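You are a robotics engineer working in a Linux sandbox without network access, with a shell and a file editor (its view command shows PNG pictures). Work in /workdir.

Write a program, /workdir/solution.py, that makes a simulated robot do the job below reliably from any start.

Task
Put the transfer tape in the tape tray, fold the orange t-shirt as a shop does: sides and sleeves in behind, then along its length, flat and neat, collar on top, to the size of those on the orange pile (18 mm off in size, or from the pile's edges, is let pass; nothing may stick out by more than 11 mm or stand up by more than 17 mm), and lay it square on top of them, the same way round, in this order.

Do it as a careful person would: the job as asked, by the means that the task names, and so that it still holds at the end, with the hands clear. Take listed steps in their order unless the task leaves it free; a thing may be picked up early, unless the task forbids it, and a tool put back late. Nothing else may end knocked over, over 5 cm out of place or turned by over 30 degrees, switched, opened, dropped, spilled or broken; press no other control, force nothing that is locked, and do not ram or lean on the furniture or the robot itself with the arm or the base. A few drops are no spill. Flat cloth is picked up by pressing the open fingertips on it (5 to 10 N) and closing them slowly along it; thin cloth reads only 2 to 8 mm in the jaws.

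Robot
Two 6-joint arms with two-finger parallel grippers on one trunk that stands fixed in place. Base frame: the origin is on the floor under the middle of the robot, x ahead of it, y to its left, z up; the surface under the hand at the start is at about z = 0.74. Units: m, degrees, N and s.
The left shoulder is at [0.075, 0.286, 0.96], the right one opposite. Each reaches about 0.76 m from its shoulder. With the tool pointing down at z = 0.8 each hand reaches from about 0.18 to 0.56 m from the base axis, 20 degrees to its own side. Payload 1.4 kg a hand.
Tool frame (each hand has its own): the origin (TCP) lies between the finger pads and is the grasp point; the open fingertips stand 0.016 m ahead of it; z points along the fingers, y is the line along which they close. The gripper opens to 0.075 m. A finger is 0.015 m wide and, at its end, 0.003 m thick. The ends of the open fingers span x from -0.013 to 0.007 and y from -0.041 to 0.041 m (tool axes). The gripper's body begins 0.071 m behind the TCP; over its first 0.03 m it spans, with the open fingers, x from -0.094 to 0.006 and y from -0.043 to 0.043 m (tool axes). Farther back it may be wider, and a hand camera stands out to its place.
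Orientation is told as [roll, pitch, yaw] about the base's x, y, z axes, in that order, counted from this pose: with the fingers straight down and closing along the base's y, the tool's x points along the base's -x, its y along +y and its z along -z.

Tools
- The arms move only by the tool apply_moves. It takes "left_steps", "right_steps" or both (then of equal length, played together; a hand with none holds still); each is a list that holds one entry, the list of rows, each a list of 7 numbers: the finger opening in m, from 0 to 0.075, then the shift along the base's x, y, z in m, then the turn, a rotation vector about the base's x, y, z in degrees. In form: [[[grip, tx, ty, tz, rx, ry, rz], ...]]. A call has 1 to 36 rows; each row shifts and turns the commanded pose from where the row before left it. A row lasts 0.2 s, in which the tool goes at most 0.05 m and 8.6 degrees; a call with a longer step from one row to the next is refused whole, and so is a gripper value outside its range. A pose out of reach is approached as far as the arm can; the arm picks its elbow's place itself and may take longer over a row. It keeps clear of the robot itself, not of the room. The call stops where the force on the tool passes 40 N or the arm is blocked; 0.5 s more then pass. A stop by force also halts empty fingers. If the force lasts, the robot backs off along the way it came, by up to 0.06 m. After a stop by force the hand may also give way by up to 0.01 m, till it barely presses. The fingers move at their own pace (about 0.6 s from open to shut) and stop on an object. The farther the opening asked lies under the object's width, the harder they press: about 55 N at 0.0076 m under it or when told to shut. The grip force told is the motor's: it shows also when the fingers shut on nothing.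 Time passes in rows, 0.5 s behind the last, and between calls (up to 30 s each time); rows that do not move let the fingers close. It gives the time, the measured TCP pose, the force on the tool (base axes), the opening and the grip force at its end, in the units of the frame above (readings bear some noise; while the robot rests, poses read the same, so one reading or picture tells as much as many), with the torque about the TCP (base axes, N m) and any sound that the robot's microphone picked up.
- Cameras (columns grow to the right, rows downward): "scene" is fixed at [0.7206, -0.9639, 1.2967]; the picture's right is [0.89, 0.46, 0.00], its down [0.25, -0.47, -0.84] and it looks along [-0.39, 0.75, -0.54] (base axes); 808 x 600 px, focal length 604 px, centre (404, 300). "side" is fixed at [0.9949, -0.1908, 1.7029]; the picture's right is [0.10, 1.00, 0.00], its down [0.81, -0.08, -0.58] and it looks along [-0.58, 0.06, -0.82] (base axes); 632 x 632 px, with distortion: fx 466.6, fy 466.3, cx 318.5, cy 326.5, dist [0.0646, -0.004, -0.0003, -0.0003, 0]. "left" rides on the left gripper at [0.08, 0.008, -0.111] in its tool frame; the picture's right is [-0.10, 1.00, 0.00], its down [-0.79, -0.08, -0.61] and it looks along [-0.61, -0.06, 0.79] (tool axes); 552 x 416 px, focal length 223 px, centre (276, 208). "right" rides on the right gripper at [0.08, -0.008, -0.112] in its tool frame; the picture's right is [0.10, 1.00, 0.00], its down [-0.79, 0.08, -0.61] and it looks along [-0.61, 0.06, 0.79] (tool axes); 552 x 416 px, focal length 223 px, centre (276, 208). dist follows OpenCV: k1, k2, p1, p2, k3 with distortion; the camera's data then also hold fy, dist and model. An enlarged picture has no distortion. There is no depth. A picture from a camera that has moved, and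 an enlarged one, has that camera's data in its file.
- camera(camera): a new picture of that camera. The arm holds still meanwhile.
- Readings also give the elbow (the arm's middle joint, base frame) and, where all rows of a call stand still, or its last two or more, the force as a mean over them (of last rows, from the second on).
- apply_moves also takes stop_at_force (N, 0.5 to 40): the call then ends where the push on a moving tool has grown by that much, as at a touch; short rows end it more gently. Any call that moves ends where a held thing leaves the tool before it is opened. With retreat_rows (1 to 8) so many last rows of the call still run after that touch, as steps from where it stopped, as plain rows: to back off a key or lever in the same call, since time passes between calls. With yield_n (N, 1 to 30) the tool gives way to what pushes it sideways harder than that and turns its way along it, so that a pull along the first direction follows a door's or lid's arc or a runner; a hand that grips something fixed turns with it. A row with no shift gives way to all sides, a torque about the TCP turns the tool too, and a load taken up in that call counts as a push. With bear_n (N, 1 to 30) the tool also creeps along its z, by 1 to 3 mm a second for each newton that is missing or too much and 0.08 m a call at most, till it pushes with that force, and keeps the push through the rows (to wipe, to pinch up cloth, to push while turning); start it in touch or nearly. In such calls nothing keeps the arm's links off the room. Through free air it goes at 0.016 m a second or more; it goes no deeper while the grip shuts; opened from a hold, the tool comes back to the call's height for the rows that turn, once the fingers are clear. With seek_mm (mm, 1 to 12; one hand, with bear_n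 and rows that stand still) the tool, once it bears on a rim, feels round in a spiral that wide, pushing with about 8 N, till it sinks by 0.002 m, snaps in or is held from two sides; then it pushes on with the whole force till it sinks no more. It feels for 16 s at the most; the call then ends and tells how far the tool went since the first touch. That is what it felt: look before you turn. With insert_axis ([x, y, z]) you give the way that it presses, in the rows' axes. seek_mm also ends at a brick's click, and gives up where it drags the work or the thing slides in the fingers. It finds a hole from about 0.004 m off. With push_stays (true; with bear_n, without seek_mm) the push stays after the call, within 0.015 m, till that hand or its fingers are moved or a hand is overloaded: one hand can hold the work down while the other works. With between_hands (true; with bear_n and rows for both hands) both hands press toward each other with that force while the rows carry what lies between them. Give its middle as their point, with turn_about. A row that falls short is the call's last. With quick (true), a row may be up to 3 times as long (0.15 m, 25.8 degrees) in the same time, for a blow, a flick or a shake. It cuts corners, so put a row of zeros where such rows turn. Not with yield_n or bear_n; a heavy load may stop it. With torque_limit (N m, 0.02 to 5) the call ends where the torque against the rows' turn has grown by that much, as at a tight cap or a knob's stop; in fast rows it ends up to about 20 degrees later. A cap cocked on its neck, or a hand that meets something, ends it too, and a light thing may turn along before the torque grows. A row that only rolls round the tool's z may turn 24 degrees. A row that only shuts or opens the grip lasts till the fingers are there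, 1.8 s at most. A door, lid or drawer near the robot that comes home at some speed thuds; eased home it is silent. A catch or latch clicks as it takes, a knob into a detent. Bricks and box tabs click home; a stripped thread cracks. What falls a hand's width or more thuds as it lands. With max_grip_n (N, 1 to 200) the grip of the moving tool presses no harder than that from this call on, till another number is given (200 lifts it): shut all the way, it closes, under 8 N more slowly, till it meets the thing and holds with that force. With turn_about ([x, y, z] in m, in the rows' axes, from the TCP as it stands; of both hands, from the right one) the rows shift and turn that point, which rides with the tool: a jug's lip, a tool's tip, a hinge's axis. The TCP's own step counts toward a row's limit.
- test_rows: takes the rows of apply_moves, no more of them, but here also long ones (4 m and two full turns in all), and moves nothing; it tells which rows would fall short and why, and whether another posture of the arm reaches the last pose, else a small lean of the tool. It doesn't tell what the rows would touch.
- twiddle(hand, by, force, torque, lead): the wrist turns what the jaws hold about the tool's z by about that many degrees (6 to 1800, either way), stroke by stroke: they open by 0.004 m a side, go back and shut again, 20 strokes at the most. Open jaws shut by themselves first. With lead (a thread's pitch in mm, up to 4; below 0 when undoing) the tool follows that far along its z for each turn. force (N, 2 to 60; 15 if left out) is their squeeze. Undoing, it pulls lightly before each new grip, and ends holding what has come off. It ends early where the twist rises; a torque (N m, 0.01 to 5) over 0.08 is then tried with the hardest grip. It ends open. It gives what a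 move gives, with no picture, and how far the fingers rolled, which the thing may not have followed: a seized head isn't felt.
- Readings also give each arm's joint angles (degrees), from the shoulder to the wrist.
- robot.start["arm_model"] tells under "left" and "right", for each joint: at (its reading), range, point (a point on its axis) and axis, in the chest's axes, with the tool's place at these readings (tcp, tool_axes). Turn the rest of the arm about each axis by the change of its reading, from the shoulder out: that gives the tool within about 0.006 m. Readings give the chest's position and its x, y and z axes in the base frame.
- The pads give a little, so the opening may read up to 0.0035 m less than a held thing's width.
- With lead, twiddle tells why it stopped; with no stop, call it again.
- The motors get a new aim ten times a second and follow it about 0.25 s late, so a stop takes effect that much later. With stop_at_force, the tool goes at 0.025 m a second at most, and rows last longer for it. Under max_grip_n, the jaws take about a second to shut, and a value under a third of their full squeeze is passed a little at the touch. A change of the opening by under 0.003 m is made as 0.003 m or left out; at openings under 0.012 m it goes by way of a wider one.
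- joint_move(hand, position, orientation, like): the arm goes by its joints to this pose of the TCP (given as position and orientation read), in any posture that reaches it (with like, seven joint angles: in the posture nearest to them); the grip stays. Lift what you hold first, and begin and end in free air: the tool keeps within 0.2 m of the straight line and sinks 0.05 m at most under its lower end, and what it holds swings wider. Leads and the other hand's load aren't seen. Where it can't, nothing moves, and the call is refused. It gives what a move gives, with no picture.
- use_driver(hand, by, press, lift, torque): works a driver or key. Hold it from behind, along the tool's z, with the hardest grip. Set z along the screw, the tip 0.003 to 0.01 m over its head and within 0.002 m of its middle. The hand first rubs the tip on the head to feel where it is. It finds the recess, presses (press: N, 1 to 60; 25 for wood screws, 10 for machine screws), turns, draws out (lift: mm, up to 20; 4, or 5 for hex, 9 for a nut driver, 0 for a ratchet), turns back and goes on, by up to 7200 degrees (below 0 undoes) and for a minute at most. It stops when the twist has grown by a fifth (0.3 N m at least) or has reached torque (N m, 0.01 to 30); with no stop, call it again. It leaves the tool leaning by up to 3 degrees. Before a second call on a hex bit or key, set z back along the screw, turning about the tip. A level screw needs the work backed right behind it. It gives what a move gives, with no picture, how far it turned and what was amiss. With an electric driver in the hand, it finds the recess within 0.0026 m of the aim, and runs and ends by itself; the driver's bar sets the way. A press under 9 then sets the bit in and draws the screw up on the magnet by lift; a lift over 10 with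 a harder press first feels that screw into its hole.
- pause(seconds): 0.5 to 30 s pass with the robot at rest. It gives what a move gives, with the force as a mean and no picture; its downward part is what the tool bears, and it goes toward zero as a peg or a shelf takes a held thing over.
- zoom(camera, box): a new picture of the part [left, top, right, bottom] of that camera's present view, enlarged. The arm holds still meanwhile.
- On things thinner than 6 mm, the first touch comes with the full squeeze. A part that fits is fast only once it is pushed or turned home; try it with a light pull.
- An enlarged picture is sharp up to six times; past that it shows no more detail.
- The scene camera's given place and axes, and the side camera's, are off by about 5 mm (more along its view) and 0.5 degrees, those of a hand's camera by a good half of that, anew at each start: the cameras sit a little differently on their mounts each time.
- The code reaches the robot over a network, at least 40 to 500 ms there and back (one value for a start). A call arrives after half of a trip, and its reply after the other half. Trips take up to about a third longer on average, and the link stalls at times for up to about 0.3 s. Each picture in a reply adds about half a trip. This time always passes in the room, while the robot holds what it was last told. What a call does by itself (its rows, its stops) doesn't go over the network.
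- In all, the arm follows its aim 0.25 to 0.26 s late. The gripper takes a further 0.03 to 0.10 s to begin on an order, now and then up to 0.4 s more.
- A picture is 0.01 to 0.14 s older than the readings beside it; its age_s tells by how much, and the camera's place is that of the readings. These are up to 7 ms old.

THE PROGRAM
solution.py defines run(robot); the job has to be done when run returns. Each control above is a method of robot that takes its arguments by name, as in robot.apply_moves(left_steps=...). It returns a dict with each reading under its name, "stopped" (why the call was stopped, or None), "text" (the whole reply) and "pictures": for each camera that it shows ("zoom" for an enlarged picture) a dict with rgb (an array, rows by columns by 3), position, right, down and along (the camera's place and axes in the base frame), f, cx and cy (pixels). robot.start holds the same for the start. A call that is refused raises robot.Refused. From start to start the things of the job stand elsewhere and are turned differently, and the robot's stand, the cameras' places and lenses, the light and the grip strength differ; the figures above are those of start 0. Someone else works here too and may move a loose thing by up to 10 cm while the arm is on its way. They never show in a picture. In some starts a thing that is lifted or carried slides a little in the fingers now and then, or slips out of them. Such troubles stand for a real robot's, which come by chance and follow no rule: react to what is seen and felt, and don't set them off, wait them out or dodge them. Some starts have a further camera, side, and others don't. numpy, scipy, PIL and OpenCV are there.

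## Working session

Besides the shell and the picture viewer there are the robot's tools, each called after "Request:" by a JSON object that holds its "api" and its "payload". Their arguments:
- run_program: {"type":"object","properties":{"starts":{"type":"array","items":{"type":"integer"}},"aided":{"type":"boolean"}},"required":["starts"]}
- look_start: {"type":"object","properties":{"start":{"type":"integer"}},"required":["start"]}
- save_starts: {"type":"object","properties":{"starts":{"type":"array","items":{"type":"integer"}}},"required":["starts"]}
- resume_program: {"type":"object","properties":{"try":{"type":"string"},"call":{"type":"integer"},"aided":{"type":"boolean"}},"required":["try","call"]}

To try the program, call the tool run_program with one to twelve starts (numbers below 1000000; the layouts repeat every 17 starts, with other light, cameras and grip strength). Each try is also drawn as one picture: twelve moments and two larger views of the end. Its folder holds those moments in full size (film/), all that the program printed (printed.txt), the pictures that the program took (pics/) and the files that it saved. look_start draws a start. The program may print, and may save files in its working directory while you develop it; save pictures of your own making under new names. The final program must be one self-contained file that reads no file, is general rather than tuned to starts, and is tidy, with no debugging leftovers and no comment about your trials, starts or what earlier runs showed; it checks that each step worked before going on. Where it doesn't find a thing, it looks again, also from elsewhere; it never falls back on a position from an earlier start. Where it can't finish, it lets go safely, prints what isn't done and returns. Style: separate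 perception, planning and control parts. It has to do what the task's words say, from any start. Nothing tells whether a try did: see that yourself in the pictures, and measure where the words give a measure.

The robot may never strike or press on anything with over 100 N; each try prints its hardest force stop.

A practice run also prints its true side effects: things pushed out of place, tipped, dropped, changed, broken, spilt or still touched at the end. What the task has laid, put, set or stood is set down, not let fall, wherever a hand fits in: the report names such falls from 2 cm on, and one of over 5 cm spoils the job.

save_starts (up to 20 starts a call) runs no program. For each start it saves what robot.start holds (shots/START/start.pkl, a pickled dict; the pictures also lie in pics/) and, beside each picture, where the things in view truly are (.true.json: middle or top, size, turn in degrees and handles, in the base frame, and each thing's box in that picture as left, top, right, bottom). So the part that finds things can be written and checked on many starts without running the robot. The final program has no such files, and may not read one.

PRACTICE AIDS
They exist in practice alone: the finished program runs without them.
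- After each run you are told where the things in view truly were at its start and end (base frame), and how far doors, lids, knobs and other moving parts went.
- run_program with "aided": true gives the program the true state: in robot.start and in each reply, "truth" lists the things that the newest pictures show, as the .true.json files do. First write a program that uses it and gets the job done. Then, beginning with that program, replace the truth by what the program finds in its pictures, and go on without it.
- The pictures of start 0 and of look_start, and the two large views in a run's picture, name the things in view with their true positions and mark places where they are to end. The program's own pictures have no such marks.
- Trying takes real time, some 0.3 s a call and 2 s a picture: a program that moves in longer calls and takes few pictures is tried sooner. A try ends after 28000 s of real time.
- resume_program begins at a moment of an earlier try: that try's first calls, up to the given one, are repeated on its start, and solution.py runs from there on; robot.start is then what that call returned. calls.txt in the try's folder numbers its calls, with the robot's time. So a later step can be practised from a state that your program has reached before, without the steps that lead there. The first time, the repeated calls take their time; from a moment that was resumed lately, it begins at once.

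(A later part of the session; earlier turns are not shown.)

View /workdir/tmp/m0.png

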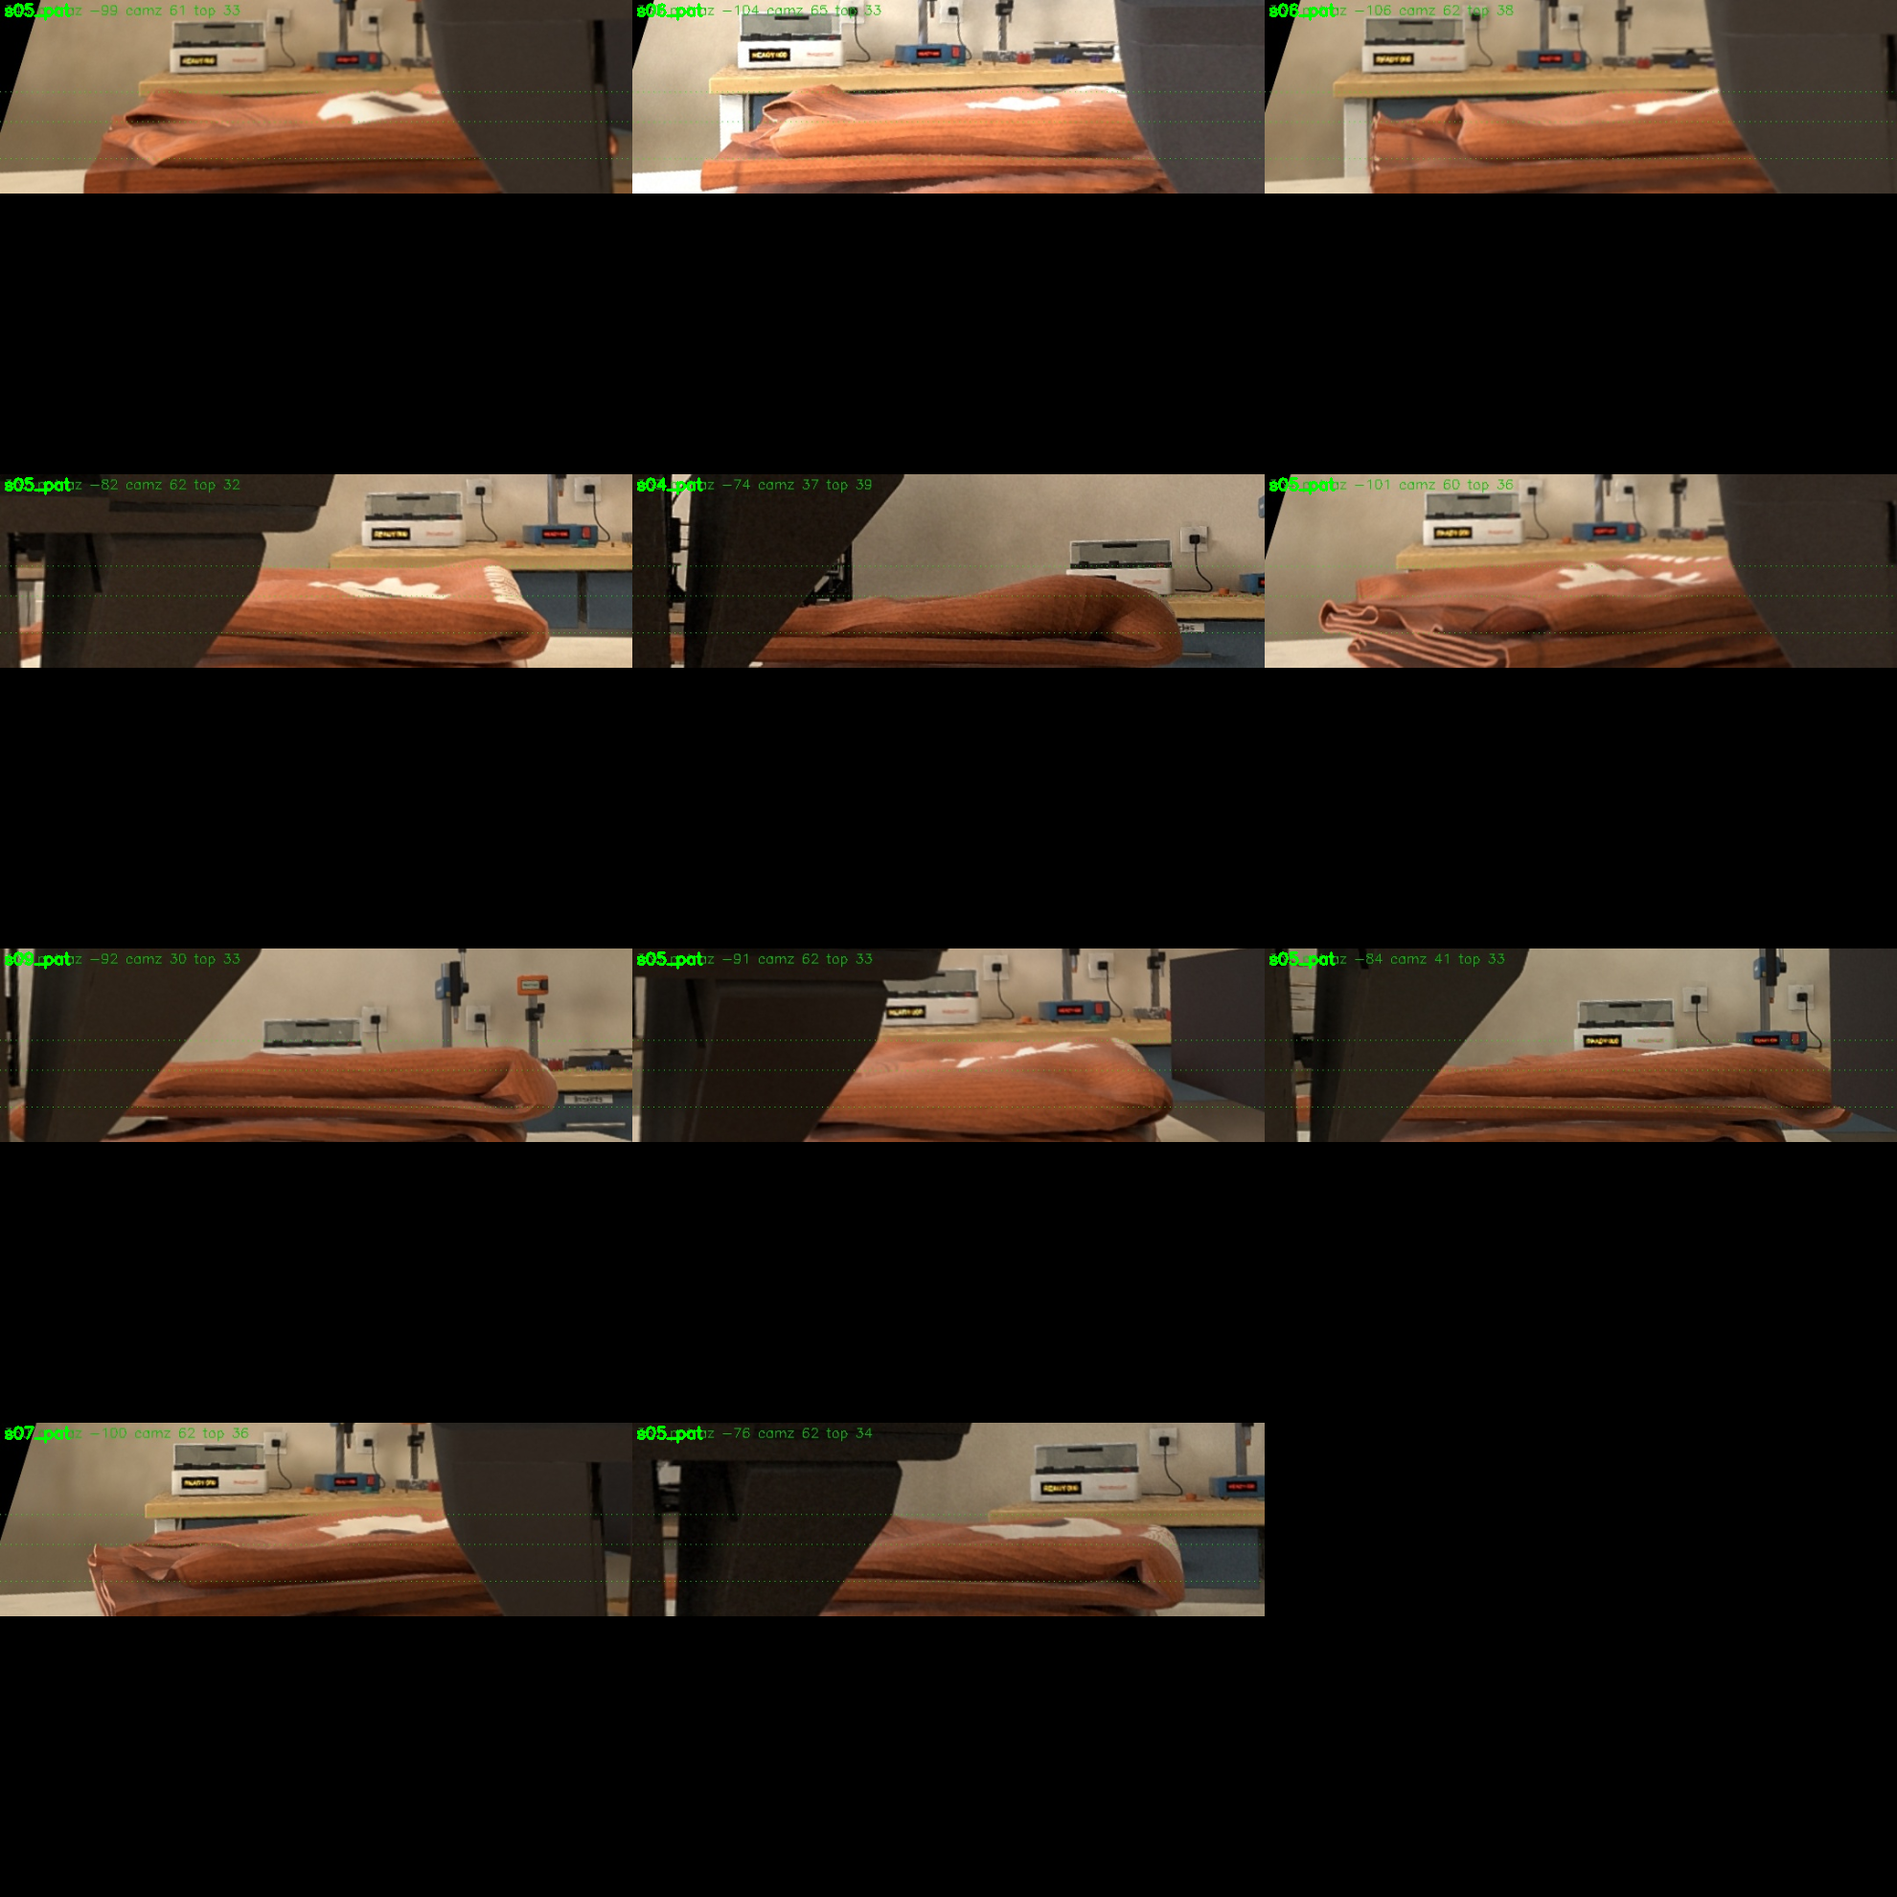

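View /workdir/runs/043_start351/film.png

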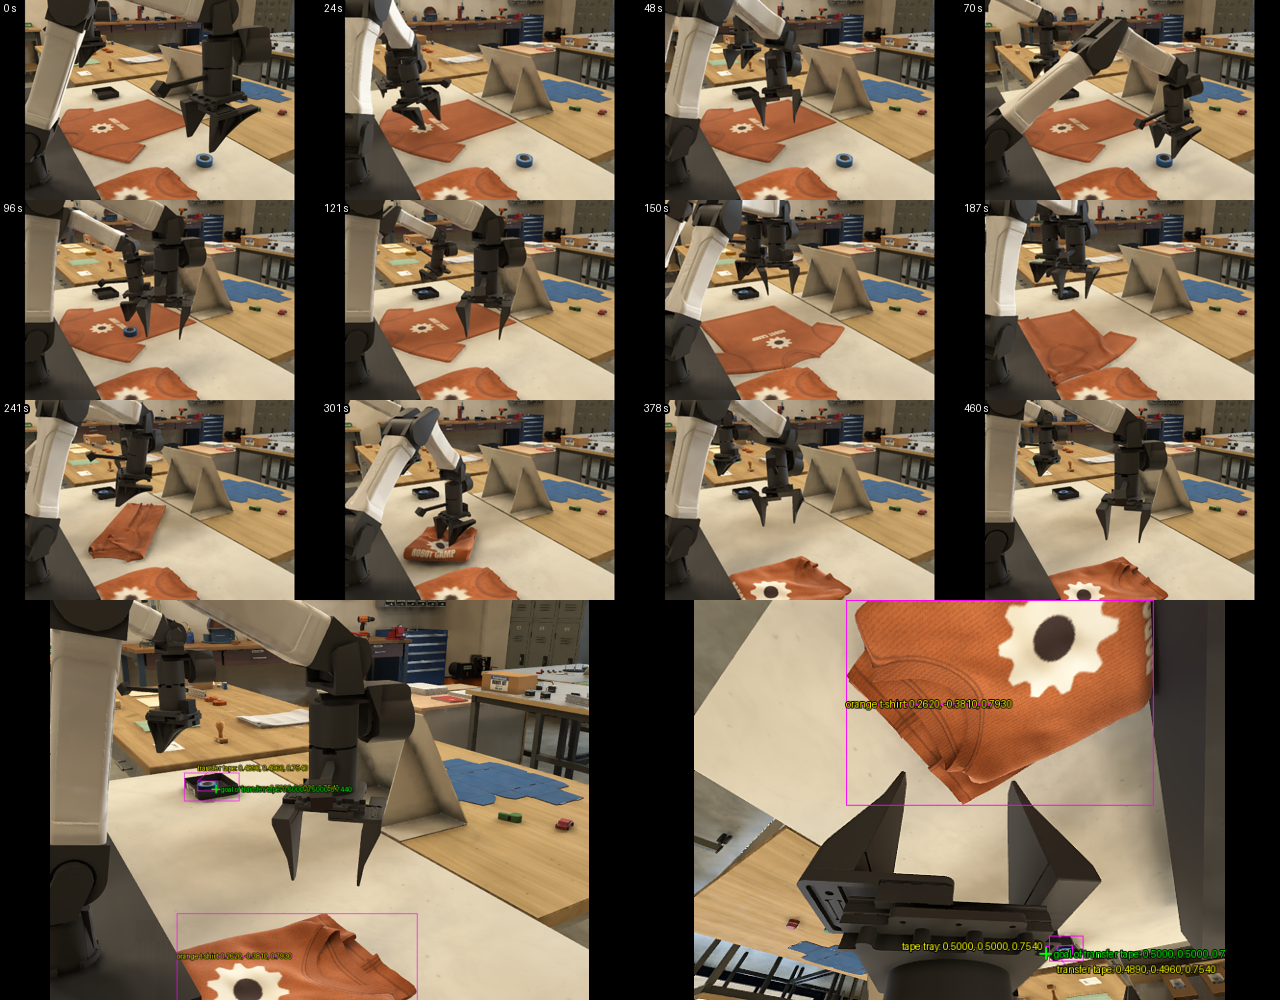

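```bash
cd /workdir/src; wc -l *.py; cat build.sh; cat a_base.py b_arm.py
```

```text
  152 a_base.py
   85 b_arm.py
  470 c_see.py
  304 d_plan.py
  185 e_ctl.py
    4 ed.py
  315 f_job.py
   46 off.py
   15 x1.py
   29 x2.py
   30 x3.py
   12 x4.py
   26 x5.py
  103 z_dev.py
 1776 total
#!/bin/bash
cd /workdir/src; cat a_base.py b_arm.py c_see.py d_plan.py e_ctl.py f_job.py z_dev.py "$@" > ../solution.py; cp ../solution.py ../tmp/sol.py; python3 -m py_compile ../solution.py
"""Puts the transfer tape in its tray, shop-folds the orange t-shirt and lays it on the pile.

Everything is measured with the two hand cameras.  The arms' own errors are first found
from pictures of the flat shirt, so that all places below are true places in the base frame.
A hand's pose is a pair: the point between its fingertips and the matrix of its tool axes.
"""
from collections import namedtuple
from contextlib import suppress
from itertools import product

import cv2
import numpy as np
from scipy.optimize import least_squares, nnls
from scipy.sparse import diags, kron
from scipy.spatial.transform import Rotation, Slerp

HANDS = ('left', 'right')
SIDE = {'left': 1, 'right': -1}
UP = np.array([0., 0., 1.])
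FLAT = np.array([1., 1., 0.])
TABLE = 0.74
CLOTH = TABLE + 0.002

# Half of the flat shirt's outline, from the back of the neck: (toward the hem, sideways).
HALF_SHIRT = np.array([[0, 0], [-0.002, 0.025], [-0.008, 0.045], [-0.017, 0.058], [-0.004, 0.072],
                       [0.029, 0.157], [0.094, 0.273], [0.106, 0.282], [0.204, 0.221],
                       [0.191, 0.184], [0.484, 0.1825]])
COLLAR_POINT, SHOULDER_IN, SHOULDER_OUT, SLEEVE_TOP, SLEEVE_TIP, CUFF_END, ARMPIT, HEM = HALF_SHIRT[3:]
MIRROR = np.array([1, -1])
SHIRT = np.vstack([HALF_SHIRT * MIRROR, HALF_SHIRT[:0:-1]])
# The corners of a folded shirt: right end of the fold, both ends of the hem, left end of the fold.
DIAGONALS = np.array([[-1, -1], [1, -1], [1, 1], [-1, 1]])
CORNER_RADIUS = 0.14
ROLL_HEIGHT = 0.02
TRAY_HEIGHT = 0.028

V = {}  # DEV
Box = namedtuple('Box', 'frame length width top shape', defaults=[None])


class Trouble(Exception):
    """A step cannot be finished."""


class Mishap(Trouble):
    """A try at a step has failed, but the step may be tried anew."""


# ---------------------------------------------------------------- geometry

def dot(a, b):
    return (a * b).sum(-1)


def length(a):
    return np.linalg.norm(a, axis=-1)


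def unit(a):
    return a / np.maximum(length(a), 1e-9)[..., None]


def wrap(degrees):
    return (degrees + 180) % 360 - 180


def heading_of(vector):
    return np.degrees(np.arctan2(vector[..., 1], vector[..., 0]))


def toward(heading):
    return np.array([np.cos(np.radians(heading)), np.sin(np.radians(heading)), 0.])


def at_height(point, z):
    return np.array([point[0], point[1], z])


def turn(rotation_vector):
    return Rotation.from_rotvec(rotation_vector, degrees=True).as_matrix()


def turn_between(first, second):
    return Rotation.from_matrix(second @ first.T).as_rotvec(degrees=True)


def tool(yaw, lean=0., lean_heading=0.):
    """Tool axes with the fingers closing across `yaw` and leaning toward `lean_heading`."""
    return turn(lean * toward(lean_heading - 90)) @ turn(yaw * UP) @ np.diag([-1., 1., -1.])


def rectangle(back, front, right, left):
    return np.array([[back, right], [front, right], [front, left], [back, left]])


def nearest_side(points, polygon):
    """Signed distance of points from a counterclockwise polygon, and the nearest side's normal."""
    sides = np.roll(polygon, -1, 0) - polygon
    offsets = points[:, None] - polygon
    offsets = offsets - np.clip(dot(offsets, sides) / dot(sides, sides), 0, 1)[..., None] * sides
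    nearest = length(offsets).argmin(1)
    offsets = offsets[np.arange(len(points)), nearest]
    normals = unit(sides[nearest, ::-1] * [1, -1])
    return length(offsets) * np.sign(dot(offsets, normals)), normals


def outside(points, box):
    """How far points lie outside a box's footprint; below zero within it."""
    beyond = np.abs(box.frame.local(points)) - np.array([box.length, box.width]) / 2
    return length(np.maximum(beyond, 0)) + np.minimum(beyond.max(-1), 0)


def rim(polygon, count=12):
    """Points all along a polygon's sides."""
    return np.linspace(polygon, np.roll(polygon, -1, 0), count, endpoint=False).reshape(-1, 2)


def corners_of(shape):
    """The points of a shape that lie farthest toward its four corners, in the order of DIAGONALS."""
    return shape[(shape @ DIAGONALS.T).argmax(0)]


def shoulder_at(v):
    return np.array([np.interp(abs(v), HALF_SHIRT[:8, 1], HALF_SHIRT[:8, 0]), v])


def folded_outline(right=None, left=None):
    """The shirt's outline with its sides folded in at these distances from its middle."""
    def half(fold):
        return HALF_SHIRT if fold is None else np.vstack([HALF_SHIRT[:5], shoulder_at(fold), [HEM[0], fold]])

    return np.vstack([half(right) * MIRROR, half(left)[:0:-1]])


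class Frame:
    """A place on the table, with `along` in its heading and `across` to the left of that."""

    def __init__(self, origin, heading):
        self.origin, self.heading = at_height(origin, CLOTH), float(heading)
        self.along, self.across = toward(heading), toward(heading + 90)
        self.axes = np.array([self.along, self.across])

    def at(self, u, v=0.):
        return self.origin + u * self.along + v * self.across

    def world(self, points):
        return self.origin + np.asarray(points) @ self.axes

    def local(self, points):
        return (points - self.origin) @ self.axes.T


# ---------------------------------------------------------------- the arms' build

FINGERTIP = np.array([-0.002, 0, 0.016])
WRIST = np.array([-0.044, 0, -0.166]) - FINGERTIP
CAMERA = np.array([0.08, 0, -0.112]) - FINGERTIP
UPPER_ARM, FOREARM, WRIST_LINK, SHOULDER_OFFSET = 0.2636, 0.2525, 0.074, 0.02
HAND_BALLS = np.array([[-0.02, 0, -0.035], [-0.075, 0.028, -0.088], [-0.075, -0.028, -0.088],
                       [-0.015, 0.028, -0.088], [-0.015, -0.028, -0.088], [-0.044, 0, -0.13],
                       [0.08, 0, -0.115], [0.035, 0, -0.13]]) - FINGERTIP
BALL_RADII = np.array([0.025, 0.025, 0.025, 0.025, 0.025, 0.033, 0.023, 0.012,
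                       0.036, 0.04, 0.04, 0.035, 0.035, 0.04])
# An arm's errors: joint zeros and sag (degrees), camera shift (mm), camera turn (degrees), base shift (mm).
USUAL_ERRORS = np.array([0, -2.7, 1.8, 0, 0, 0, 0, 1.2, -2, 5.5, 2, 5, 0, -2, 1.5, 0, 0, 0, 0, 0, -6.])
ERROR_SPREAD = np.array([0.5, 1.5, 1.5, 5, 2, 3, 1, 1, 1, 2, 2, 3, 3, 3, 3, 0.4, 0.4, 0.4, 25, 3, 5])


class Arm:
    """One arm's geometry, and the errors between its readings and its true poses."""

    def __init__(self, base):
        self.base = base
        self.errors = USUAL_ERRORS

    def joints(self, tips, axes):
        """Points and axes of the six joints, for a stack of poses."""
        fingers = axes[..., 2]
        wrist = tips + axes @ WRIST
        out = unit((wrist - self.base) * FLAT)
        hinge = np.cross(UP, out)
        swivel = unit(np.cross(hinge, fingers))
        knuckle = wrist - WRIST_LINK * np.cross(swivel, hinge)
        shoulder = self.base + SHOULDER_OFFSET * out
        span = np.clip(length(knuckle - shoulder), 0.03, UPPER_ARM + FOREARM - 1e-3)[:, None]
        line = unit(knuckle - shoulder)
        foot = (UPPER_ARM ** 2 - FOREARM ** 2 + span ** 2) / (2 * span)
        elbow = shoulder + foot * line + np.sqrt(UPPER_ARM ** 2 - foot ** 2) * np.cross(line, hinge)
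        return (np.stack([self.base + 0 * out, shoulder, elbow, knuckle, wrist, wrist], 1),
                np.stack([UP + 0 * out, hinge, hinge, hinge, swivel, fingers], 1))

    def posture(self, tips, axes):
        """How far poses go beyond the arm's range (about degrees), and balls that enclose it."""
        points, pivots = self.joints(tips, axes)
        _, shoulder, elbow, knuckle, wrist, _ = points.transpose(1, 0, 2)
        hinge, swivel, fingers = pivots[:, 1], pivots[:, 4], pivots[:, 5]

        def angle(first, second, about):
            return np.degrees(np.arctan2(dot(np.cross(first, second), about), dot(first, second)))

        span = length(knuckle - shoulder - self.errors[18:] / 1000)
        beyond = np.c_[500 * (span - 0.492), 500 * (0.12 - span),
                       np.abs(angle(knuckle - elbow, wrist - knuckle, hinge) - 13.9 - self.errors[3]) - 82,
                       np.abs(np.degrees(np.arcsin(dot(fingers, hinge)))) - 75,
                       np.abs(angle(swivel, axes[..., 0], fingers)) - 110]
        hand = tips[:, None] + np.einsum('kij,bj->kbi', axes, HAND_BALLS)
        links = np.stack([wrist, wrist - 0.068 * swivel, knuckle, 0.7 * knuckle + 0.3 * elbow,
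                          0.35 * knuckle + 0.65 * elbow, elbow], 1)
        return beyond, np.concatenate([hand, links], 1)

    def chain(self, reading):
        """The joints' points and axes at a read pose, and how the hand's weight loads them."""
        tip, axes = reading
        points, pivots = (part[0] for part in self.joints(tip[None], axes[None]))
        return points, pivots, dot(pivots, np.cross(tip - 0.116 * axes[:, 2] - points, -UP)) / 0.3

    def true_pose(self, reading):
        rotation, shift = displacement(self.chain(reading), self.errors)
        return rotation @ reading[0] + shift, rotation @ reading[1]

    def reading_for(self, pose):
        reading = pose
        for _ in range(4):
            rotation, shift = displacement(self.chain(reading), self.errors)
            reading = (pose[0] - shift) @ rotation, rotation.T @ pose[1]
        return reading


def displacement(chain, errors):
    """The rotation and shift that lead from the hand as it is read to the true one."""
    points, pivots, loads = chain
    rotation, shift = np.eye(3), errors[18:] / 1000
    for point, step in zip(points, turn(pivots * (errors[:6] + loads * errors[6:12])[:, None])):
        rotation, shift = rotation @ step, shift + rotation @ (point - step @ point)
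    return rotation, shift
```

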